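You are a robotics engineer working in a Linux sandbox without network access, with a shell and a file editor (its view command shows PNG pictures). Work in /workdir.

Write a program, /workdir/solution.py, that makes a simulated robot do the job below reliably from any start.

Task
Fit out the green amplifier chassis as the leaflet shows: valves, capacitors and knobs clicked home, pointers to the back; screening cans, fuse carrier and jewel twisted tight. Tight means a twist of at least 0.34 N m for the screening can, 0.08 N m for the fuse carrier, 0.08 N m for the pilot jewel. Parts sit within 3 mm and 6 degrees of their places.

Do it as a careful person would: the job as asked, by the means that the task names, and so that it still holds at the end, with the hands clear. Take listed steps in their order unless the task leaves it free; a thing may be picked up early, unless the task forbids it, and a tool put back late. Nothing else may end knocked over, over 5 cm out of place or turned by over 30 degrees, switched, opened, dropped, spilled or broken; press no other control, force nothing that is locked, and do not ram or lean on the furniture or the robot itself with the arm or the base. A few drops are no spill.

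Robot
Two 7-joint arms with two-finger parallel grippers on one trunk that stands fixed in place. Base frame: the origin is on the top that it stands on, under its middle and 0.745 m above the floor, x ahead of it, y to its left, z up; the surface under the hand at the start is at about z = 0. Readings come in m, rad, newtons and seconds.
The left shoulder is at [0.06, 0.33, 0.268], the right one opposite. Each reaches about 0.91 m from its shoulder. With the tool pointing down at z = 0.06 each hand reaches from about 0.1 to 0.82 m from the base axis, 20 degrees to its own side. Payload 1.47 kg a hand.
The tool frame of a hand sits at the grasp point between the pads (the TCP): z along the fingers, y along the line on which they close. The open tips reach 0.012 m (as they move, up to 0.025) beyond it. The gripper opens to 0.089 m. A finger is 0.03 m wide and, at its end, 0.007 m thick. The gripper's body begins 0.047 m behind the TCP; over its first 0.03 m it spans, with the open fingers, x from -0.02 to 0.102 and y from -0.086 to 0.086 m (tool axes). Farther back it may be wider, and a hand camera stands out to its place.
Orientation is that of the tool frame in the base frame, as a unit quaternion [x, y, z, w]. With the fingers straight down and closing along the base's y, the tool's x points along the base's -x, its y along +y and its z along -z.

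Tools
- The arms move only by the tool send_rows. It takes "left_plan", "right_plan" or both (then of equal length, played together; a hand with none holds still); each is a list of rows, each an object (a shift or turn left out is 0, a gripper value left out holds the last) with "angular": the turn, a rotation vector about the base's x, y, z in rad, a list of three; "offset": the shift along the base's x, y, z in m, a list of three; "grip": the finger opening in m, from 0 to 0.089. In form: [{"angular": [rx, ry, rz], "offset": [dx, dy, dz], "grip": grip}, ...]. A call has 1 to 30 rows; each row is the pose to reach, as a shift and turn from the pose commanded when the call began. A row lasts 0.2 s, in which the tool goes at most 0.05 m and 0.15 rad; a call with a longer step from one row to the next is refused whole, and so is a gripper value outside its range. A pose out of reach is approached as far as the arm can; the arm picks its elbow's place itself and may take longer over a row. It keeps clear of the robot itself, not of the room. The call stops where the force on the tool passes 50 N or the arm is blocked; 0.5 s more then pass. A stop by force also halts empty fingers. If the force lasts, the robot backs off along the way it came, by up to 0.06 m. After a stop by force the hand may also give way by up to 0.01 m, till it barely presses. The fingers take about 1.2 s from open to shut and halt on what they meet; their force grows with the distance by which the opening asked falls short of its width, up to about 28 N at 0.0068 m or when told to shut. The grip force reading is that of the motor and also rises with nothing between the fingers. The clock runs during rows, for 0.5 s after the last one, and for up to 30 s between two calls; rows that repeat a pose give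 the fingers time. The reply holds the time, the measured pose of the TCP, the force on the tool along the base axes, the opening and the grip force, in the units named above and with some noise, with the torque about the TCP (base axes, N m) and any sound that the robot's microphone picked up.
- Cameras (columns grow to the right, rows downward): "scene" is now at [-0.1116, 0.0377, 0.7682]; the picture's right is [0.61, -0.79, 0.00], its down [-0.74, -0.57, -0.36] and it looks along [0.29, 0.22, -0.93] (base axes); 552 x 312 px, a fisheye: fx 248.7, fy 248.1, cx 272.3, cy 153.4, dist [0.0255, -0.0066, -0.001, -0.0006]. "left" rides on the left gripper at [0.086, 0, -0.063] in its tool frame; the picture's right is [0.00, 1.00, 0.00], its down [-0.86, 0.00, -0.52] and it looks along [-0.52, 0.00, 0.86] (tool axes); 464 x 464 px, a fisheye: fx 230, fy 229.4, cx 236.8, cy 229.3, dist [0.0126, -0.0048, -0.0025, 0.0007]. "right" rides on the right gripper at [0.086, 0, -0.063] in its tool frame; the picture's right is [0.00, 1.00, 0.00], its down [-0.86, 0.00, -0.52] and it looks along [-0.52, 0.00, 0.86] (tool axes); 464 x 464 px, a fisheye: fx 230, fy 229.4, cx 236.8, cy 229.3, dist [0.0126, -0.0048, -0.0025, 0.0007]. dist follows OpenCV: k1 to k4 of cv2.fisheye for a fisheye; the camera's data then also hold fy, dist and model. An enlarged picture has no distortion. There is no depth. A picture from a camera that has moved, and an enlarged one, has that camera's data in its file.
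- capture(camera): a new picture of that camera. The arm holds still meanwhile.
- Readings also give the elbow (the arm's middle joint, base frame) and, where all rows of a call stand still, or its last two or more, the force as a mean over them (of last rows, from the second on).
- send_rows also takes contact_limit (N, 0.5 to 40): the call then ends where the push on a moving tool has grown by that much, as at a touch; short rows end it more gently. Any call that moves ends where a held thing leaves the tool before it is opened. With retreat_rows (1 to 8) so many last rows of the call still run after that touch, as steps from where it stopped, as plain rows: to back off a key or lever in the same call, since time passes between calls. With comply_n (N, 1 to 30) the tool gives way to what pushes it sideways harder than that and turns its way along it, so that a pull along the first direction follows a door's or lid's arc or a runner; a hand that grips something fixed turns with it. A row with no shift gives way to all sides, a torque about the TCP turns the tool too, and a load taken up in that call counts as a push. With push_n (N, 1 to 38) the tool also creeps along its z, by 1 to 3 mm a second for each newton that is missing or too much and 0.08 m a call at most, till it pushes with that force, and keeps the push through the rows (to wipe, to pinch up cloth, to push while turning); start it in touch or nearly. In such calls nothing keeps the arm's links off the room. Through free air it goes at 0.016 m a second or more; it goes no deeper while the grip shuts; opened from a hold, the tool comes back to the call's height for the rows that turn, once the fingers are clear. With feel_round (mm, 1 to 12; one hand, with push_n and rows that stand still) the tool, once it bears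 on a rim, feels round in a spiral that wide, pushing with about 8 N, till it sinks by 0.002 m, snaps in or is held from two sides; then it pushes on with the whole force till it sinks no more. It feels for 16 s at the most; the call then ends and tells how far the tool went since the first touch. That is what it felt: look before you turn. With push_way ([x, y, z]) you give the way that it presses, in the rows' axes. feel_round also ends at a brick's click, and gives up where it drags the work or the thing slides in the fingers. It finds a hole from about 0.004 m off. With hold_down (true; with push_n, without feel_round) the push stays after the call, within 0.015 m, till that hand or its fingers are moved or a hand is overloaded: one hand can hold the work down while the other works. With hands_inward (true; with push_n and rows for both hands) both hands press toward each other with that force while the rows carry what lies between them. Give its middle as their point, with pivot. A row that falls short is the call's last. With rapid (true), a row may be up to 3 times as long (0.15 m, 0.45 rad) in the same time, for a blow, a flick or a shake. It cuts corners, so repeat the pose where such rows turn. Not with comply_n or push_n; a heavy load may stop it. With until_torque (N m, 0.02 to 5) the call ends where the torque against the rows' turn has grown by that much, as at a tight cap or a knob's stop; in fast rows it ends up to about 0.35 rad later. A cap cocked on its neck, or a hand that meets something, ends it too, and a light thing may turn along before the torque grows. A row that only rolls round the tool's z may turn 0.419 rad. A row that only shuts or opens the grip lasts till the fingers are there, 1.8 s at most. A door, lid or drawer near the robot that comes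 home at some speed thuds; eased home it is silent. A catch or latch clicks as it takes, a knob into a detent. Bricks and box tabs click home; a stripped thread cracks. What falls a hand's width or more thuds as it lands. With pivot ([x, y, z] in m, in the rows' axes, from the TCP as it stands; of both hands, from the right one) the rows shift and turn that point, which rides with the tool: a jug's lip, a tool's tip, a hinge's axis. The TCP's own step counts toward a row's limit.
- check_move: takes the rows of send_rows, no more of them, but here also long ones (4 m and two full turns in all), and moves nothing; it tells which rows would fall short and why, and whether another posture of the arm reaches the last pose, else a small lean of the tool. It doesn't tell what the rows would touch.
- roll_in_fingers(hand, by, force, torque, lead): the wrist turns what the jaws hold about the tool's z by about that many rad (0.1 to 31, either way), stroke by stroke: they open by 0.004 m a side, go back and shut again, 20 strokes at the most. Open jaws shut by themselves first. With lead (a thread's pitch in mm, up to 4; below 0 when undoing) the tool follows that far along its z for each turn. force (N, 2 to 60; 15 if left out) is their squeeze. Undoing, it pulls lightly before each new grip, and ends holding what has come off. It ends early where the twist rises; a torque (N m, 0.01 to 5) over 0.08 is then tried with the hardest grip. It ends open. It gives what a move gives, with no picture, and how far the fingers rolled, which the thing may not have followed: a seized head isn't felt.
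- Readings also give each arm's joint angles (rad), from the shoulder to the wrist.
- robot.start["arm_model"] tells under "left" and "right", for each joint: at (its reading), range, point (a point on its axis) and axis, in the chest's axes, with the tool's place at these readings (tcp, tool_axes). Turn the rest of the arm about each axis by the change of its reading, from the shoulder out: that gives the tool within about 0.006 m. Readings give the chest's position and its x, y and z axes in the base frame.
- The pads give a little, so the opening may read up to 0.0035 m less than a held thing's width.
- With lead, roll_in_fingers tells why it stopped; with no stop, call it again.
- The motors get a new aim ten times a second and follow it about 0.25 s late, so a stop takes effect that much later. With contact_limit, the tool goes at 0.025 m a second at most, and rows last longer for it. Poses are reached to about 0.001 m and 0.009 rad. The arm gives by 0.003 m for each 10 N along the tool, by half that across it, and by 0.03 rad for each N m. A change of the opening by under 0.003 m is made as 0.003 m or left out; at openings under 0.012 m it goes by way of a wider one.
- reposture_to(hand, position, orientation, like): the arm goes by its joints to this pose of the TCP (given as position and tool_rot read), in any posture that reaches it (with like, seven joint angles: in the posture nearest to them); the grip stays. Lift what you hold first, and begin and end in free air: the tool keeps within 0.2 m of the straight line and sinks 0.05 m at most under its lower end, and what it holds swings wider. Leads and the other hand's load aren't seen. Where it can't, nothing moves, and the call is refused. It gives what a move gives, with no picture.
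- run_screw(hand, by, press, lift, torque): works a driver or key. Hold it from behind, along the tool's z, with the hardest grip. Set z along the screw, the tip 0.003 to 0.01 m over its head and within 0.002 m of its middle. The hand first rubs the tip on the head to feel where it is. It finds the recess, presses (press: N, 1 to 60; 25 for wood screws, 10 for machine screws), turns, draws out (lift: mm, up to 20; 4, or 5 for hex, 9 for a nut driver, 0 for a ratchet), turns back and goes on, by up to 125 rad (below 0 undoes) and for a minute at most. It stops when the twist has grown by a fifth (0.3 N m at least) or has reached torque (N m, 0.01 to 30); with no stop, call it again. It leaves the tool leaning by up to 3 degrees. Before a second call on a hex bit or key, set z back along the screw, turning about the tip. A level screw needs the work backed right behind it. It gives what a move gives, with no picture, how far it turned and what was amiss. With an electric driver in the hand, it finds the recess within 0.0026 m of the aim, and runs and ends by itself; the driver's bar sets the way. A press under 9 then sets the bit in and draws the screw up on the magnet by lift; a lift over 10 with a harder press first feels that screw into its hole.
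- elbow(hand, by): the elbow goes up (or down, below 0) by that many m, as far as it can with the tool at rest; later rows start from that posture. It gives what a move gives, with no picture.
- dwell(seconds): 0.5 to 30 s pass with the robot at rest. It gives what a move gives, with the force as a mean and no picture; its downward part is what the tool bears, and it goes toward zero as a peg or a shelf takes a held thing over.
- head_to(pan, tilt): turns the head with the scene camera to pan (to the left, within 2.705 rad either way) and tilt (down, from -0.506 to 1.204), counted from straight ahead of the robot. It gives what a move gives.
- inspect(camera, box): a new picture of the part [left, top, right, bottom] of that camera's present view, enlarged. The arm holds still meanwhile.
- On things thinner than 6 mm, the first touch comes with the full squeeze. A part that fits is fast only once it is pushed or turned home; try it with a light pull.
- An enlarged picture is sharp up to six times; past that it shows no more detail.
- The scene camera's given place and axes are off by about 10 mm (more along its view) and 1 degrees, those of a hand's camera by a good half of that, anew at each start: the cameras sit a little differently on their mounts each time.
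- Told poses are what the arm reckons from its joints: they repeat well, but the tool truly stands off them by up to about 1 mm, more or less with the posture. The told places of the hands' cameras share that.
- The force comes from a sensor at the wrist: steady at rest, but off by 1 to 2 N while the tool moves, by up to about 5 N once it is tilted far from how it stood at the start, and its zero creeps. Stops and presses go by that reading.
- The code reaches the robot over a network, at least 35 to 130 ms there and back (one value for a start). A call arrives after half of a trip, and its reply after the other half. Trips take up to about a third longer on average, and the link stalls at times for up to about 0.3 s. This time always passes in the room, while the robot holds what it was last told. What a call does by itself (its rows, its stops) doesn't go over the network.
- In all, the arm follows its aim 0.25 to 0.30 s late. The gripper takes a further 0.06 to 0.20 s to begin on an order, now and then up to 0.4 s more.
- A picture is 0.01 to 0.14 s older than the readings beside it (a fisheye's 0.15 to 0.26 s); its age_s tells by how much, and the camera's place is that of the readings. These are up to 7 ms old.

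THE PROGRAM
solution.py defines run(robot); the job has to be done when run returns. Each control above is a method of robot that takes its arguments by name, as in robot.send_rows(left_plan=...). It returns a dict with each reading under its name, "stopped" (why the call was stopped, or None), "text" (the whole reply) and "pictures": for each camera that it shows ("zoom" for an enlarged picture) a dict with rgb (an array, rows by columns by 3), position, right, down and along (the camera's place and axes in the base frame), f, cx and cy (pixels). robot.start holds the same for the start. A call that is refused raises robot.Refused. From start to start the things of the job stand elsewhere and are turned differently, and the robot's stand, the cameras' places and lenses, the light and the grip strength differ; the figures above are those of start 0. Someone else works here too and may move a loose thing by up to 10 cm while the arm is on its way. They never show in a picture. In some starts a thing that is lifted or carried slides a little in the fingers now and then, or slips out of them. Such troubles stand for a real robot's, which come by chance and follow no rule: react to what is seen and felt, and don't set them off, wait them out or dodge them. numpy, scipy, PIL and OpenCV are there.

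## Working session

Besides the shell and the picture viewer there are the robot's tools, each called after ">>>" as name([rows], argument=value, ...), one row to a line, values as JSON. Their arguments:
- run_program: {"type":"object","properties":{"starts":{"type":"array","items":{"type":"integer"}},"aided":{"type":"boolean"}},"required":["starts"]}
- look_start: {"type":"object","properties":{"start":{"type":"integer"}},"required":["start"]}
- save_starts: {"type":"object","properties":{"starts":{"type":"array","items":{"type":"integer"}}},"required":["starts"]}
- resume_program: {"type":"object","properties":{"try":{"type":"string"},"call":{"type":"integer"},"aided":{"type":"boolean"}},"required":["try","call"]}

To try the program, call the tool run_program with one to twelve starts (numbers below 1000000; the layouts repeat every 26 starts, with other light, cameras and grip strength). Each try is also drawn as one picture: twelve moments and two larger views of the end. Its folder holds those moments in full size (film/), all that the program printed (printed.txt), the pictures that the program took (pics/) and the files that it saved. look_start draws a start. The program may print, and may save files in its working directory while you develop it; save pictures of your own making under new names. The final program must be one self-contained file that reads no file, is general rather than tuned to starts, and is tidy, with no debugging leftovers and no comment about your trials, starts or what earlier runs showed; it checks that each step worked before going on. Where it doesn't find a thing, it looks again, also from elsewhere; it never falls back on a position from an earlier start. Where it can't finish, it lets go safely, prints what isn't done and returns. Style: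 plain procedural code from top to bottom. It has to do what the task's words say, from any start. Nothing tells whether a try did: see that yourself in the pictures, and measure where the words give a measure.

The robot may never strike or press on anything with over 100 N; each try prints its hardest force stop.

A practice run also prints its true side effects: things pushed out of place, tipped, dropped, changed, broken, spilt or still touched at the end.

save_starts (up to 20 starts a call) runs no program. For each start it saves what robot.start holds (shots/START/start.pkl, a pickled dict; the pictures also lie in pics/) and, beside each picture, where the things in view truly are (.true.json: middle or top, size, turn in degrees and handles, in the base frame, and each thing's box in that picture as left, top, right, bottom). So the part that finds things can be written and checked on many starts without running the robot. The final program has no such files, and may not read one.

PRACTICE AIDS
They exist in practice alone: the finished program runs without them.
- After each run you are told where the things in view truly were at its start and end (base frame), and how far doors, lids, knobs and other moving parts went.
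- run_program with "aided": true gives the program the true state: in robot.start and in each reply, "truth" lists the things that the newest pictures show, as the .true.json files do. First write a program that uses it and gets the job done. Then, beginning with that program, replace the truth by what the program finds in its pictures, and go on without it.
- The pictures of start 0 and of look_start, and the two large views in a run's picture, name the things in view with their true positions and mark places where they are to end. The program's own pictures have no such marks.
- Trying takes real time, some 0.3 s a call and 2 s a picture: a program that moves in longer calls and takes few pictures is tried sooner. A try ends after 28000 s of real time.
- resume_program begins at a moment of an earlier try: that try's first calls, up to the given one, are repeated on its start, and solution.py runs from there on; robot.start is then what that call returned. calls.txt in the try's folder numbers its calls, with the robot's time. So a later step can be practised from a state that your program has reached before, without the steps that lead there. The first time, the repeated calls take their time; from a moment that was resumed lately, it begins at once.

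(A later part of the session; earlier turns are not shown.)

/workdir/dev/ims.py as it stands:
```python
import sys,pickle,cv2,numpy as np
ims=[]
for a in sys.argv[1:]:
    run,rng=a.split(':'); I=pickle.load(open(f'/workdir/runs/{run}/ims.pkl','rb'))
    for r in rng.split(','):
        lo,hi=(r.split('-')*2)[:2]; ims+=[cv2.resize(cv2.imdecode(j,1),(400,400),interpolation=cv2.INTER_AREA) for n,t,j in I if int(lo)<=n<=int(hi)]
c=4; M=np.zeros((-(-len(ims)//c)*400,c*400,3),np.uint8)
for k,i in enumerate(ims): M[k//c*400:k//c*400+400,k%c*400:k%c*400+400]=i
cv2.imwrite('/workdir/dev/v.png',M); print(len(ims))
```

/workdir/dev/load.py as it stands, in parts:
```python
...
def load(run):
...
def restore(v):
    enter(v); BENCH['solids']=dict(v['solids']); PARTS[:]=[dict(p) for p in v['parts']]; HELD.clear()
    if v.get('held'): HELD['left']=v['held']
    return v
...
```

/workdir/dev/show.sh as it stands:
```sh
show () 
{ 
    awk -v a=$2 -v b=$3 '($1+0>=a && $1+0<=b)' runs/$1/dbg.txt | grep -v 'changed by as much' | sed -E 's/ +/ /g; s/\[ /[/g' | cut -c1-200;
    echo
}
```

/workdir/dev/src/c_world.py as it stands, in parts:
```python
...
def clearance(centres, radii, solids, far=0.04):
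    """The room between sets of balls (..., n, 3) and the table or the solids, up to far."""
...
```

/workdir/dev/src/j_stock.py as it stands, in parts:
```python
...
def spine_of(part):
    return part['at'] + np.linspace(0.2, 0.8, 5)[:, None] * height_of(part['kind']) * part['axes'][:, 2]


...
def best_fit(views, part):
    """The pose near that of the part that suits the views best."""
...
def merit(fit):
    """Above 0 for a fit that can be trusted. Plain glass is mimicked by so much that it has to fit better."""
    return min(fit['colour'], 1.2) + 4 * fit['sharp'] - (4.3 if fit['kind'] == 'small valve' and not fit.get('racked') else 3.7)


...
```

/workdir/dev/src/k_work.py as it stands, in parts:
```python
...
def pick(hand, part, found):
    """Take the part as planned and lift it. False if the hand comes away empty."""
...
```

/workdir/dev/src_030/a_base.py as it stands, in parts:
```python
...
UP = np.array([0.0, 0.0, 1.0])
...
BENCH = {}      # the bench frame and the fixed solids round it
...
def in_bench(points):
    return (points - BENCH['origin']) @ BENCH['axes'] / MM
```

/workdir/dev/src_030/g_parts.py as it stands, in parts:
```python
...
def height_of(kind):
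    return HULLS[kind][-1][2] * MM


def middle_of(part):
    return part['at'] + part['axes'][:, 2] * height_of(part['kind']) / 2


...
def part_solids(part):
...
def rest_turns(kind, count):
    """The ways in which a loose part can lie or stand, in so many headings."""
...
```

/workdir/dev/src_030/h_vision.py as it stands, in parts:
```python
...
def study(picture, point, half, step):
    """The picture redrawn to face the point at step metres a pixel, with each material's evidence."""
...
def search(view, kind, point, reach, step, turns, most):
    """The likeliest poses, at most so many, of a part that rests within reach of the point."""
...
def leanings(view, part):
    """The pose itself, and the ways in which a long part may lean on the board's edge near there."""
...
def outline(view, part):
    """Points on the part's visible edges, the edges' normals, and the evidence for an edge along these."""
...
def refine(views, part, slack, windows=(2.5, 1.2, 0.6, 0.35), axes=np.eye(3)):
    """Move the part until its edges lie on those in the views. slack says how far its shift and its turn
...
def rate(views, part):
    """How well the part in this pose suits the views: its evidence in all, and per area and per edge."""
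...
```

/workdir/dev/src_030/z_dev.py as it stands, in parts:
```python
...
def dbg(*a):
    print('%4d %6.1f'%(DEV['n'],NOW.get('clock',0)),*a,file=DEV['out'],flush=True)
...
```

View /workdir/dev/v.png

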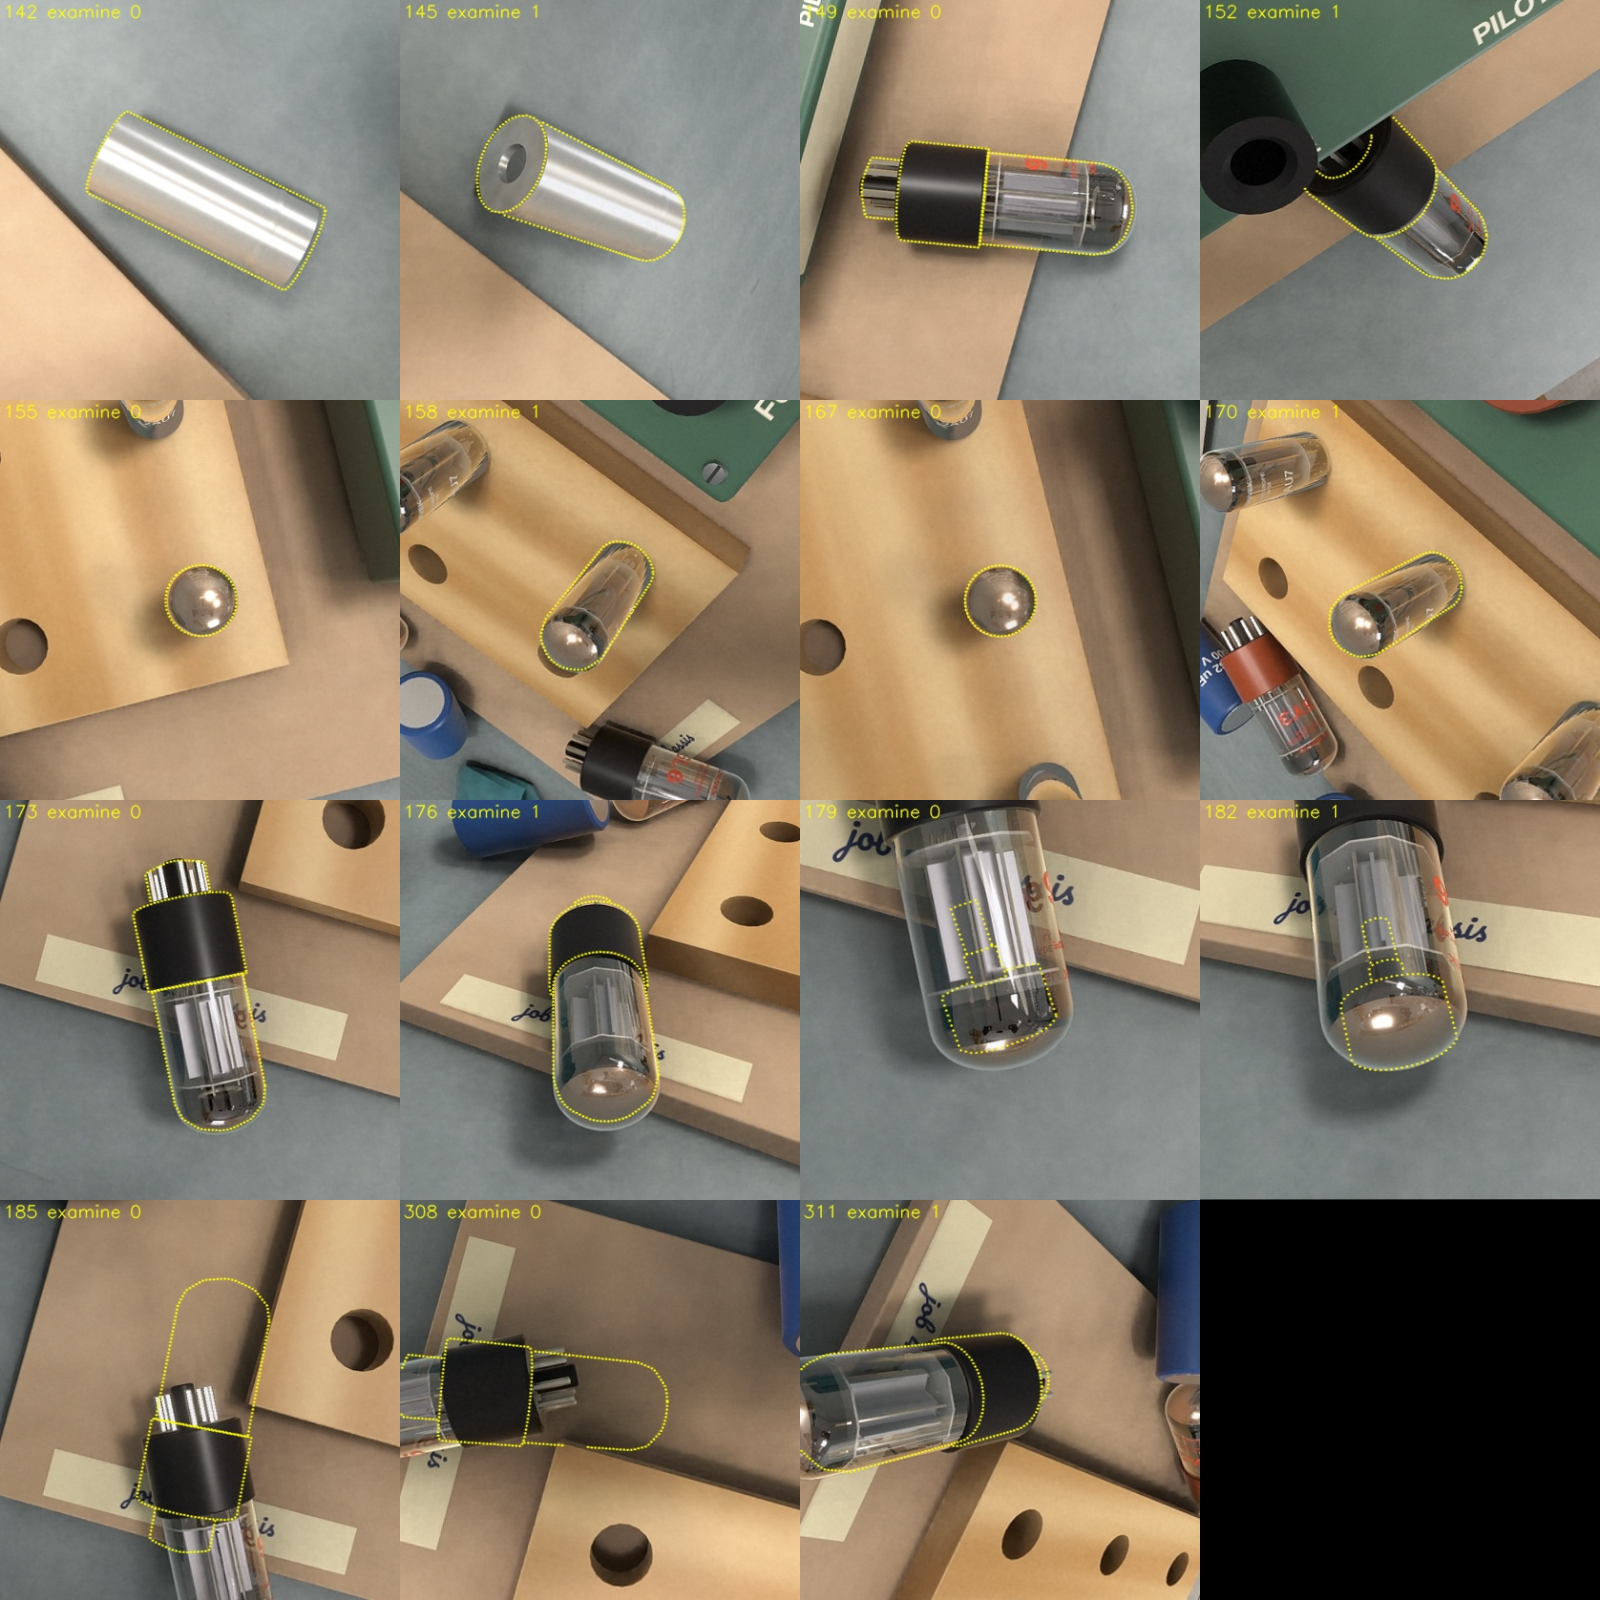

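```bash
cd /workdir; ls runs | cut -c1-3 | uniq -c | tr '\n' ' '; echo; cat > dev/t60.py <<'EOF'
import re,glob,numpy as np,collections,sys
rows=[]
for f in sorted(glob.glob('/workdir/runs/0[23]*/dbg.txt')):
    run=f.split('/')[-2]
    if run<'022': continue
    seq=[]
    def flush(rej):
        global seq
        if seq: rows.append((run,seq,rej))
        seq=[]
    for l in open(f):
        m=re.search(r'^\s*(\d+).*examine (\d) ([a-z ]+?) \[(.*?)\] sc (-?\d+) col (-?[\d.]+) sh ([\d.]+) err \[(.*?)\]',l)
        if m:
            k=int(m[2])
            if seq and k<=seq[-1]['k']: flush(False)
            seq.append(dict(n=int(m[1]),k=k,kind=m[3],at=np.array(m[4].split(),float),sc=int(m[5]),col=float(m[6]),sh=float(m[7]),err=np.linalg.norm(np.array(m[8].split(),float))))
        elif 'not there' in l: flush(True)
        elif 'SWING' in l or 'travel' in l or 'STOP' in l: pass
        else: flush(False)
    flush(False)
import pickle; pickle.dump(rows,open('/workdir/dev/exams.pkl','wb'))
for kind in sorted({r[1][0]['kind'] for r in rows}):
    R=[r for r in rows if r[1][0]['kind']==kind]
    real=[r for r in R if r[1][-1]['err']<9]; ph=[r for r in R if r[1][-1]['err']>=9]
    mer=lambda s:min(s['col'],1.2)+4*s['sh']-3.7
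    print('==',kind,len(real),len(ph),'real merit pct',np.percentile([mer(r[1][-1]) for r in real],[0,1,5,25]).round(2),'sc/view',np.percentile([r[1][-1]['sc']/len(r[1]) for r in real],[0,1,5,25]).round())
    for r in sorted(real,key=lambda r:mer(r[1][-1]))[:4]: s=r[1][-1]; print('  real',r[0],s['n'],len(r[1]),s['at'],s['sc']//len(r[1]),s['col'],s['sh'],'%.2f'%mer(s),'REJ' if r[2] else '')
    for r in sorted(ph,key=lambda r:-mer(r[1][-1]))[:60]:
        s=r[1][-1]
        if mer(s)>-0.6 and not (r[0]=='032_start53' and s['n']>370 and kind=='knob'): print('  PHAN',r[0],s['n'],len(r[1]),s['at'],s['sc']//len(r[1]),s['col'],s['sh'],'%.2f'%mer(s),'err %.0f'%s['err'],'REJ' if r[2] else '')
EOF
python3 dev/t60.py | cut -c1-150
```

```text
      1 003       1 004       1 005       1 006       3 007       1 008       1 009       1 010       1 011       1 012       1 013       1 014       1 015       1 016       1 017       1 018       4 019       2 020       8 021       4 022       7 023       8 024       1 025      12 026       1 027       1 028       1 029      12 030       2 031      12 032 
== black valve 27 3 real merit pct [1.06 1.07 1.1  1.14] sc/view [4746. 5137. 6582. 8078.]
  real 022_start21 1133 2 [-297. -154.   28.] 8280 2.36 0.89 1.06 
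  real 022_start0 196 2 [-226. -128.   28.] 8873 2.58 0.9 1.10 
  real 022_start21 232 2 [-297. -154.   28.] 8296 2.35 0.9 1.10 
  real 022_start21 244 2 [-291.   65.   60.] 4745 1.91 0.9 1.10 
  PHAN 022_start10 1190 2 [-291.   -4.   60.] 3901 1.3 0.95 1.30 err 281 
  PHAN 022_start10 1267 2 [-291.   -4.   60.] 3915 1.36 0.92 1.18 err 280 
  PHAN 022_start10 1344 2 [-291.   -4.   60.] 3708 1.34 0.91 1.14 err 280 
== brown valve 20 0 real merit pct [0.98 0.98 0.98 1.06] sc/view [6007. 6129. 6619. 7594.]
  real 022_start10 1438 2 [-277.  272.   16.] 7322 1.9 0.87 0.98 
  real 023_start8 217 2 [-346.   55.   28.] 8590 2.58 0.87 0.98 
  real 022_start10 1506 2 [-276.  272.   16.] 7625 1.95 0.88 1.02 
  real 023_start3 180 2 [-492.   97.   16.] 6700 1.8 0.88 1.02 
== can 326 54 real merit pct [-1.35  0.33  0.7   1.06] sc/view [ 696. 2819. 3727. 5516.]
  real 032_start75 338 2 [238.  71.  47.] 696 0.35 0.5 -1.35 REJ
  real 032_start52 934 4 [300.  51.  27.] 2698 0.57 0.79 0.03 
  real 023_start8 118 3 [221.  -5.  47.] 2814 1.05 0.68 0.07 
  real 032_start52 917 3 [300.  51.  27.] 3480 1.1 0.73 0.32 
  PHAN 030_start29 961 3 [312.  74.  27.] 4632 1.24 0.93 1.22 err 252 
  PHAN 030_start29 1026 3 [312.  73.  27.] 4621 1.23 0.93 1.22 err 252 
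  PHAN 030_start29 1091 3 [312.  74.  27.] 4552 1.21 0.93 1.22 err 252 
  PHAN 030_start29 1745 4 [304.  85.  27.] 4525 1.18 0.93 1.20 err 249 
  PHAN 030_start29 792 4 [318.  71.  27.] 4544 1.17 0.93 1.19 err 257 
  PHAN 030_start29 1568 4 [305.  81.  27.] 4527 1.17 0.93 1.19 err 249 
  PHAN 030_start29 913 4 [314.  72.  27.] 4530 1.16 0.93 1.18 err 254 
  PHAN 030_start29 1260 4 [307.  76.  27.] 4521 1.16 0.93 1.18 err 248 
  PHAN 030_start29 1379 3 [306.  77.  27.] 4643 1.24 0.92 1.18 err 248 
  PHAN 030_start29 1140 4 [311.  74.  27.] 4549 1.15 0.93 1.17 err 251 
  PHAN 030_start29 1625 4 [305.  83.  27.] 4548 1.19 0.92 1.17 err 249 
  PHAN 030_start29 1693 4 [306.  84.  27.] 4532 1.19 0.92 1.17 err 250 
  PHAN 030_start29 845 4 [315.  71.  27.] 4478 1.12 0.93 1.14 err 254 
  PHAN 030_start29 1451 4 [305.  78.  27.] 4543 1.16 0.92 1.14 err 248 
  PHAN 030_start29 1519 4 [305.  79.  27.] 4536 1.16 0.92 1.14 err 248 
  PHAN 030_start29 1192 4 [307.  75.  27.] 4459 1.15 0.92 1.13 err 248 
  PHAN 030_start29 1328 4 [307.  77.  27.] 4480 1.15 0.92 1.13 err 248 
  PHAN 030_start29 1797 4 [303.  86.  27.] 4486 1.14 0.92 1.12 err 248 
  PHAN 030_start29 733 4 [ -60. -312.   17.] 4263 0.99 0.95 1.09 err 329 
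  PHAN 031_start29 549 3 [-134. -237.   15.] 4236 1.15 0.89 1.01 err 87 REJ
  PHAN 031_start29 561 4 [-134. -237.   17.] 4250 1.02 0.92 1.00 err 87 REJ
  PHAN 031_start29 533 4 [-133. -238.   15.] 4059 0.99 0.89 0.85 err 85 REJ
  PHAN 030_start29 763 4 [-101. -271.   48.] 2611 0.43 0.92 0.41 err 302 
  PHAN 032_start75 286 4 [-193.  197.    2.] 3991 1.87 0.61 -0.06 err 140 REJ
  PHAN 024_start7 434 4 [-177.  196.   10.] 1648 0.49 0.76 -0.17 err 130 REJ
  PHAN 024_start7 399 4 [-177.  198.    8.] 1557 0.49 0.75 -0.21 err 130 REJ
  PHAN 024_start7 253 4 [-176.  197.    8.] 1598 0.48 0.74 -0.26 err 130 REJ
  PHAN 032_start75 372 4 [163. 199.   3.] 2633 1.19 0.56 -0.27 err 156 REJ
  PHAN 024_start7 413 4 [ -1. 196.  10.] 1613 0.47 0.72 -0.35 err 70 REJ
  PHAN 023_start7 244 4 [-176.  196.    8.] 1604 0.48 0.71 -0.38 err 129 REJ
  PHAN 024_start7 240 4 [ -1. 196.  13.] 1540 0.47 0.71 -0.39 err 69 REJ
  PHAN 023_start7 265 4 [ -1. 195.  14.] 1621 0.47 0.7 -0.43 err 68 REJ
  PHAN 032_start75 240 4 [177. 215.   5.] 3079 1.45 0.51 -0.46 err 249 REJ
  PHAN 032_start75 357 4 [182. 220.   7.] 3510 1.64 0.5 -0.50 err 165 REJ
  PHAN 032_start75 139 4 [180. 199.   7.] 4061 1.93 0.49 -0.54 err 240 REJ
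== capacitor 191 3 real merit pct [0.86 1.02 1.18 1.34] sc/view [4613. 5160. 6683. 7509.]
  real 030_start47 461 2 [281.  52.  47.] 4613 1.35 0.84 0.86 
  real 032_start35 191 2 [-295.  191.   17.] 8935 2.9 0.87 0.98 
  real 024_start9 209 2 [-296.  189.   17.] 9016 2.93 0.88 1.02 
  real 032_start37 358 2 [240.  48.  29.] 7085 1.93 0.9 1.10 
== footed valve 179 8 real merit pct [0.46 0.93 1.02 1.18] sc/view [3768. 4031. 4266. 7737.]
  real 032_start53 311 2 [-326. -141.   25.] 6221 2.13 0.74 0.46 REJ
  real 026_start41 120 2 [-133. -155.   28.] 8894 2.7 0.85 0.90 
  real 026_start36 182 2 [-291.   -5.   60.] 3768 1.41 0.86 0.94 
  real 030_start46 195 2 [-350.  143.   23.] 7187 2.1 0.86 0.94 
  PHAN 032_start53 188 2 [-327. -136.   27.] 5186 1.9 0.74 0.46 err 11 REJ
== fuse 92 8 real merit pct [0.82 1.04 1.34 1.42] sc/view [1724. 2002. 2166. 2303.]
  real 026_start44 423 2 [ 226. -174.   12.] 2364 2.56 0.83 0.82 
  real 026_start44 440 2 [ 227. -176.   11.] 2490 2.72 0.89 1.06 
  real 032_start52 108 2 [270. -57.  23.] 1724 0.81 0.99 1.07 
  real 022_start10 379 2 [ 375. -124.   26.] 2279 2.02 0.94 1.26 
  PHAN 032_start53 182 2 [-313. -168.   20.] 1687 1.24 0.85 0.90 err 551 
  PHAN 032_start53 744 2 [-305. -164.   29.] 1828 1.72 0.83 0.82 err 542 
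  PHAN 032_start53 733 2 [-304. -164.   29.] 1737 1.6 0.8 0.70 err 542 
  PHAN 032_start53 700 2 [-308. -169.   12.] 1639 1.57 0.79 0.66 err 546 
  PHAN 032_start53 720 4 [-306. -164.   26.] 1506 1.03 0.82 0.61 err 544 
  PHAN 032_start53 764 4 [-304. -163.   25.] 830 0.12 0.75 -0.58 err 542 REJ
== jewel 28 1 real merit pct [0.94 0.97 1.06 1.1 ] sc/view [1498. 1623. 1974. 2069.]
  real 030_start30 138 2 [423.  11.  11.] 1498 1.3 0.86 0.94 
  real 024_start2 124 2 [389. -24.  23.] 2049 1.75 0.89 1.06 
  real 031_start29 132 2 [380.  21.  23.] 2064 1.77 0.89 1.06 
  real 026_start27 132 2 [273.  97.  24.] 2082 1.79 0.9 1.10 
== knob 331 63 real merit pct [-0.55  1.07  1.22  1.34] sc/view [1100. 2144. 2462. 2655.]
  real 032_start52 120 4 [295.  62.  22.] 1099 -0.09 0.81 -0.55 REJ
  real 026_start39 166 2 [396.  13.  22.] 2334 1.78 0.86 0.94 
  real 032_start52 451 2 [444. 128.  10.] 2131 1.31 0.88 1.02 
  real 032_start75 153 2 [  82. -159.   22.] 2550 2.13 0.89 1.06 
  PHAN 032_start53 164 2 [-112. -149.   21.] 2385 1.38 0.91 1.14 err 408 
  PHAN 032_start52 165 1 [-231. -130.   23.] 2747 2.9 0.8 0.70 err 498 REJ
  PHAN 032_start53 368 2 [-111. -151.   20.] 1811 0.95 0.85 0.65 err 220 
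  PHAN 032_start52 367 2 [-190.  194.    7.] 564 0.38 0.87 0.16 err 500 
  PHAN 032_start37 229 3 [-215.  203.    8.] 782 0.44 0.84 0.10 err 496 
  PHAN 024_start1 169 2 [-330. -158.   14.] 1076 0.75 0.76 0.09 err 623 REJ
== small valve 175 73 real merit pct [0.32 0.37 0.74 1.06] sc/view [1337. 1391. 1469. 1780.]
  real 024_start2 174 4 [-223.   -5.   49.] 1352 0.7 0.83 0.32 REJ
  real 024_start2 367 4 [-223.   -5.   49.] 1336 0.58 0.87 0.36 REJ
  real 024_start2 413 4 [-223.   -5.   49.] 1404 0.71 0.84 0.37 REJ
  real 024_start3 193 4 [-223.   -5.   49.] 1432 0.77 0.84 0.43 REJ
  PHAN 024_start2 349 1 [-10. -76.  28.] 779 2.95 1.0 1.50 err 215 REJ
  PHAN 024_start2 394 1 [ 79. -76.  28.] 787 2.87 1.0 1.50 err 303 REJ
  PHAN 023_start8 173 2 [-74. -59.  26.] 0 1.0 1.0 1.30 err 151 REJ
  PHAN 024_start2 230 2 [-75. -59.  26.] 0 1.0 1.0 1.30 err 151 REJ
  PHAN 022_start4 123 1 [  73. -107.   26.] 3226 2.83 0.9 1.10 err 299 REJ
  PHAN 023_start1 150 1 [-122. -121.   23.] 2004 1.52 0.81 0.74 err 115 REJ
  PHAN 023_start6 127 2 [-27. -79.  25.] 1418 1.74 0.8 0.70 err 198 REJ
  PHAN 024_start2 355 2 [ 68. -77.  26.] 1253 1.39 0.79 0.66 err 292 REJ
  PHAN 024_start1 196 1 [-122. -124.   22.] 2000 1.55 0.78 0.62 err 115 REJ
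  PHAN 023_start6 134 1 [-108. -127.   22.] 2129 1.85 0.77 0.58 err 130 REJ
  PHAN 023_start5 114 2 [ 154. -117.   18.] 2538 1.91 0.76 0.54 err 381 REJ
  PHAN 022_start4 164 2 [-131.  -79.   26.] 1189 1.35 0.75 0.50 err 96 REJ
  PHAN 023_start6 131 1 [-115. -124.   22.] 1782 1.47 0.74 0.46 err 122 REJ
  PHAN 022_start4 129 2 [  83. -133.   20.] 2340 1.95 0.73 0.42 err 314 REJ
  PHAN 023_start5 169 2 [-59. -79.  28.] 1562 1.94 0.73 0.42 err 165 REJ
  PHAN 023_start5 225 1 [-346.   33.   24.] 3405 2.2 0.73 0.42 err 129 REJ
  PHAN 022_start10 157 2 [-26. -77.  28.] 538 2.35 0.72 0.38 err 198 REJ
  PHAN 024_start2 391 3 [-130.  -78.   18.] 1166 1.15 0.72 0.33 err 98 REJ
  PHAN 024_start2 382 3 [132. -77.  24.] 732 1.15 0.71 0.29 err 356 REJ
  PHAN 024_start7 212 4 [-131.  -78.   25.] 1049 1.27 0.69 0.26 err 95 REJ
  PHAN 022_start0 183 2 [ 73. -79.  24.] 1052 1.25 0.67 0.18 err 297 REJ
  PHAN 022_start0 163 2 [-65. -79.  25.] 1184 1.38 0.65 0.10 err 160 REJ
  PHAN 023_start8 180 2 [-127.  -78.   24.] 846 1.0 0.69 0.06 err 99 REJ
  PHAN 023_start5 203 1 [ -42. -112.   27.] 1320 1.21 0.63 0.02 err 186 REJ
  PHAN 022_start4 182 2 [-306. -128.   22.] 1665 1.02 0.67 0.00 err 102 REJ
  PHAN 022_start21 201 1 [-154. -114.   22.] 1702 1.89 0.58 -0.18 err 84 REJ
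  PHAN 024_start3 220 3 [-129.  -79.   23.] 871 0.9 0.6 -0.40 err 98 REJ
```

```bash
cd /workdir; . dev/show.sh; show 032_start52 795 940 | cut -c1-170 | head -60; show 032_start75 318 345 | cut -c1-170; python3 dev/ims.py 032_start52:908-934 032_start75:330-338 023_start8:112-118
```

```text
 795 1314.9 press 6 at [86.2 -6.3 100.3] [2.9, 0.4, 3.3] 
 796 1317.2 press 6 at [86.5 -6.1 96. ] [3.1, 0.3, 3.4] 
 797 1319.5 press 6 at [86.7 -6.2 91.8] [2.7, 0.3, 3.5] 
 798 1321.8 press 6 at [87. -6.4 87.4] [2.7, 0.0, 2.9] 
 799 1324.1 press 6 at [86.8 -6.4 84. ] [2.4, -0.2, 3.6] 
 800 1326.3 press 6 at [86.9 -6.8 80.7] [2.5, 0.3, 3.5] 
 801 1328.6 press 6 at [87. -6.8 78.4] [2.1, 0.8, 6.0] 
 802 1330.9 press 6 at [87. -6.7 78.4] [2.3, 1.0, 6.1] 
 804 1332.8 in hand can [88. -6. 169.] sc 2807 col 0.87 sh 0.88 err [-0.7 0.3 -3.9] tilt 2/2 | moved [-0.3 0.2 -0.9] rot [-0. -1.7 -0.2] was sh 0.89 err [-0.4 0.1 -3. ] t
 806 1336.4 press 6 at [85.1 -10.8 126.4] [3.3, 0.0, 3.1] 
 807 1338.6 press 6 at [85.3 -10.3 122.4] [3.3, -0.4, 3.8] 
 808 1340.9 press 6 at [85.7 -9.9 119.8] [3.2, 0.0, 3.0] 
 809 1343.2 press 6 at [85.7 -9.7 115.2] [3.1, 0.1, 3.1] 
 810 1345.5 press 6 at [85.4 -9.7 111.4] [3.3, -0.3, 2.7] 
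 811 1347.8 press 6 at [85.5 -9.8 107.3] [2.9, -0.6, 3.2] 
 812 1350.0 press 6 at [85.5 -9.5 102.9] [2.8, -1.2, 3.1] 
 813 1352.3 press 6 at [85.8 -9.4 98.5] [2.9, -0.3, 3.1] 
 814 1354.6 press 6 at [86.2 -9.3 94.1] [3.0, 0.0, 2.8] 
 815 1356.8 press 6 at [86.5 -9.2 89.8] [3.2, -0.8, 3.0] 
 816 1359.1 press 6 at [86.7 -9. 85.5] [2.4, -0.3, 3.0] 
 817 1361.4 press 6 at [86.8 -8.7 82.8] [2.5, -0.6, 3.2] 
 818 1363.7 press 6 at [86.5 -8.5 78.4] [1.6, -1.3, 3.9] 
 819 1365.9 press 6 at [86.5 -8.5 78.4] [2.0, -0.4, 6.7] 
 821 1368.7 INSERT FAILED
 825 1377.0 put down [-0.32 0.41 0.51] [1.6, 1.0, 3.0]
 840 1394.5 CHASSIS 4 11 (array([0. , 0.27, -0.13]), np.float64(-0.0831380444523964))
 844 1398.6 examine 0 can [345. 31. 27.] sc 4845 col 1.91 sh 0.61 err [1. -1. 0.5] tilt 90/90 vote 0.0
 847 1401.9 examine 1 can [345. 30. 26.] sc 10933 col 1.77 sh 0.86 err [-0.6 -0.2 0.5] tilt 90/90 vote 2.6
 847 1401.9 fit plan [345. 30. 26.] cost 1.2 lean 60
 851 1410.9 before can [345. 33. 26.] sc 2411 col 0.78 sh 0.61 err [1.8 -2.3 0.5] tilt 90/90 shift [2.4 -2. -0. ]
 853 1416.2 gripped 27.9 of 29.0 [1.4, 0.1, 2.1] off [-0.36 0.03 -0.4 ]
 859 1425.1 in hand can [85. -8. 179.] sc 1766 col -0.00 sh 0.98 err [1.3 0.4 -1.3] tilt 2/1 | moved [0.7 -0.1 -0.2] rot [-0. 1.8 -0. ] was sh 0.97 err [0.6 0.5 -1. ] til
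 861 1429.0 press 6 at [85. -8.3 125.3] [-0.8, 0.6, 1.7] 
 862 1431.2 press 6 at [84.8 -8.2 119.1] [-0.6, 0.2, 1.2] 
 863 1433.5 press 6 at [84.5 -8. 112.5] [-0.8, -0.2, 1.3] 
 864 1435.8 press 6 at [85. -8.5 106.7] [-0.4, 0.4, 1.4] 
 865 1438.1 press 6 at [85.1 -8.4 100.5] [-0.1, 0.3, 1.6] 
 866 1440.4 press 6 at [85. -8.3 94.4] [-0.4, 0.5, 1.5] 
 867 1442.6 press 6 at [84.9 -8.3 88.5] [-1.1, 0.6, 1.4] 
 868 1444.9 press 6 at [84.9 -8.5 82.9] [-0.8, 0.5, 1.4] 
 869 1447.2 press 6 at [84.7 -8.3 77.3] [-0.8, 0.7, 1.4] 
 870 1449.5 press 6 at [84.8 -8.1 72.2] [-0.7, 0.2, 1.7] 
 871 1451.8 press 6 at [85.5 -7.8 66.5] [-1.5, 0.1, 5.0] 
 872 1454.0 press 6 at [85.4 -7.7 66.6] [-2.1, 0.1, 7.9] 
 878 1464.6 gripped for the twist 29.3 of 29.6 [1.9, 0.8, 0.3] [0.23 -0.27 0.15 2.57 0.06 0.84 -1.06]
 880 1468.1 twist 0 load 0.00 turned -1.74 tq 0.21 [84.5 -7.8 143.9] -142.0
 885 1478.1 gripped for the twist 29.3 of 29.6 [1.2, 0.1, 0.5] [0.21 -0.27 0.17 2.57 0.07 0.84 -1.06]
 886 1481.3 STOP send_rows stopped in row 9 (left hand): the torque grew by the amount asked; the commanded pose is now the measured one
 887 1481.3 stroke turned -0.89 -142.0
 889 1482.9 twist 1 load -0.01 turned -1.38 tq 0.30 [85.3 -8.2 146.4] TIGHT -142.0
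 891 1485.8 STEP can (131, -8) ref 0 cpu 192
 891 1485.8 rest plan can [448. -96. 15.] cost 3.2 -> [300. 50. 27.] [0.7 0.7 0. ]
 896 1493.3 before can [449. -93. 15.] sc 3681 col 1.17 sh 0.91 err [0.1 -3.8 -0.4] tilt 89/90 shift [0.9 -3.2 0. ]
 898 1498.5 gripped 27.9 of 29.2 [-0.8, 0.6, 1.4] off [-0.3 0.26 0.43]
 904 1507.5 put down [0.57 -0.64 -0.2 ] [2.4, 0.7, 3.2]
 910 1513.7 examine 0 can [300. 54. 27.] sc 3393 col 0.98 sh 0.75 err [2. -2.6 0.6] tilt 90/90 vote 0.0
 914 1518.7 examine 1 can [300. 54. 27.] sc 4593 col 0.78 sh 0.61 err [1.3 -2. 0.6] tilt 90/90 vote 3.0
 917 1523.2 examine 2 can [300. 51. 27.] sc 10440 col 1.10 sh 0.73 err [-0.2 -0.6 0.6] tilt 90/90 vote 5.1
 917 1523.2 fit plan [300. 51. 27.] cost 0.7 lean 52
 921 1530.7 before can [300. 55. 27.] sc -2875 col -1.78 sh 0.70 err [2.5 -2.7 0.6] tilt 90/90 shift [2.7 -2.2 0. ]
 321 424.2 before can [-62. 150. 14.] sc 6628 col 2.21 sh 0.88 err [0. -1. -0.4] tilt 90/90 shift [1. 0.2 0. ]
 323 429.8 gripped 29.1 of 29.2 [0.6, 0.4, 0.5] off [-0.52 -0.1 -0.1 ]
 329 440.2 put down [0.1 -0.07 -1.44] [0.5, 0.6, 0.6]
 335 446.7 examine 0 can [240. 70. 47.] sc 2631 col 1.29 sh 1.00 err [-1. -0.4 -0.3] tilt 0/0 vote 4.0
 338 452.6 examine 1 can [238. 71. 47.] sc 1393 col 0.35 sh 0.50 err [0.9 0.6 -0.3] tilt 0/0 vote 7.2
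 338 452.6 not there: can [240. 70. 45.]

12
```

View /workdir/dev/v.png

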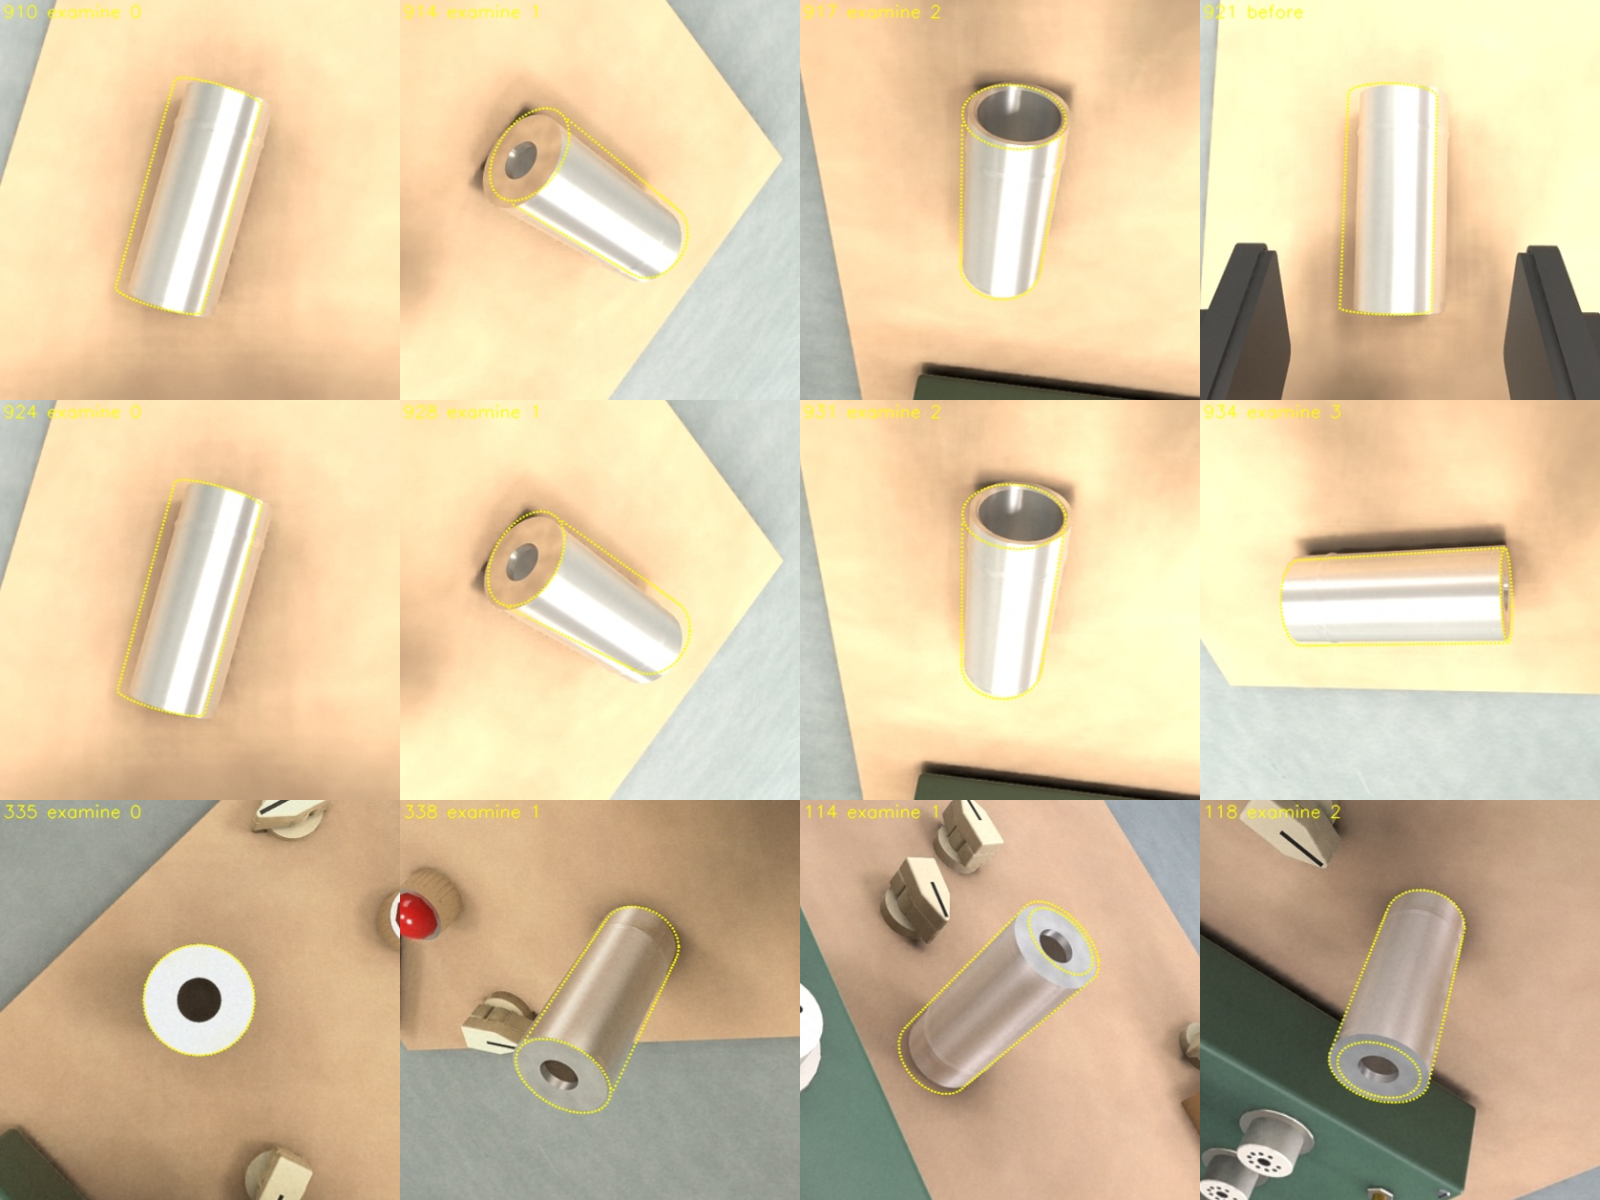

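```bash
cd /workdir; cat > dev/t61.py <<'EOF'
exec(open('/workdir/dev/load.py').read())
import collections
rows=pickle.load(open('/workdir/dev/exams.pkl','rb')); half=int(sys.argv[1])
mer=lambda s:min(s['col'],1.2)+4*s['sh']-3.7
rng=np.random.default_rng(0); pick=collections.defaultdict(list); seen=collections.Counter()
for run,seq,rej in rows:
    s=seq[-1]
    if run<'023' or 'black' in s['kind'] or 'brown' in s['kind']: continue
    real=s['err']<9
    key=(run,s['kind'],real,tuple((s['at'][:2]/40).round())); seen[key]+=1
    if seen[key]>2: continue
    if (real and (mer(s)<1.0 or rng.random()<0.1)) or (not real and mer(s)>-1.2): pick[run].append((seq,real))
out=[]
def rivals(views,fit):
    best={}
    for kind in ('can','small valve','footed valve','capacitor'):
        if kind==fit['kind']: continue
        poses=[l for p in search(views[0],kind,middle_of(fit),0.04,0.002,rest_turns(kind,24),3) for l in leanings(views[0],p)]
        fits=[rate(views,refine(views,p,(0.01,0.01,0.006,0.2,0.2,0.3))) for p in poses]
        fits=[f for f in fits if min(clearance(spine_of(fit)+dz*UP,0,part_solids(f)) for dz in (-0.015,0,0.015))<0.001]
        if fits: f=max(fits,key=lambda f:f['score']); best[kind]=(round(f['score']/len(views)),round(merit(f),2))
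    return best
for run in sorted(pick)[half::2]:
    L=load(run); byn={v['n']:v for v in L if v['tag']=='close'}
    for seq,real in pick[run]:
        views=[]
        for s in seq:
            v=restore(byn[s['n']]); part=v['part']; h=0.065 if height_of(part['kind'])>0.05 else 0.045
            views.append(study(v,middle_of(part),h,h/210))
        fit=best_fit(views,part)
        per=[rate([w],fit) for w in views]; vis=[]
        for w in views:
            a=outline(w,fit); b=outline(dict(w,depth=w['depth']*0+9),fit)
            vis.append(0 if a is None or b is None else len(a[0])/len(b[0]))
        t=time.time(); rv=rivals(views,fit); t=time.time()-t
        out.append(dict(run=run,n=seq[-1]['n'],kind=fit['kind'],real=real,at=in_bench(middle_of(fit)).round(),racked=fit.get('racked',False),merit=merit(fit),score=fit['score']/len(views),col=fit['colour'],sh=fit['sharp'],per=[(merit(p),p['score'],p['colour'],p['sharp']) for p in per],vis=vis,rivals=rv,t=t,fixed=bool(clearance(spine_of(fit),0,[s for n,s in BENCH['solids'].items() if n!='leaflet'])<0.001)))
pickle.dump(out,open('/workdir/dev/exf%d.pkl'%half,'wb')); print(len(out))
EOF
export OMP_NUM_THREADS=1; (timeout 560 python3 dev/t61.py 0 2>&1 | tail -3 &  timeout 560 python3 dev/t61.py 1 2>&1 | tail -3; wait)
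```

```text
103
143
```

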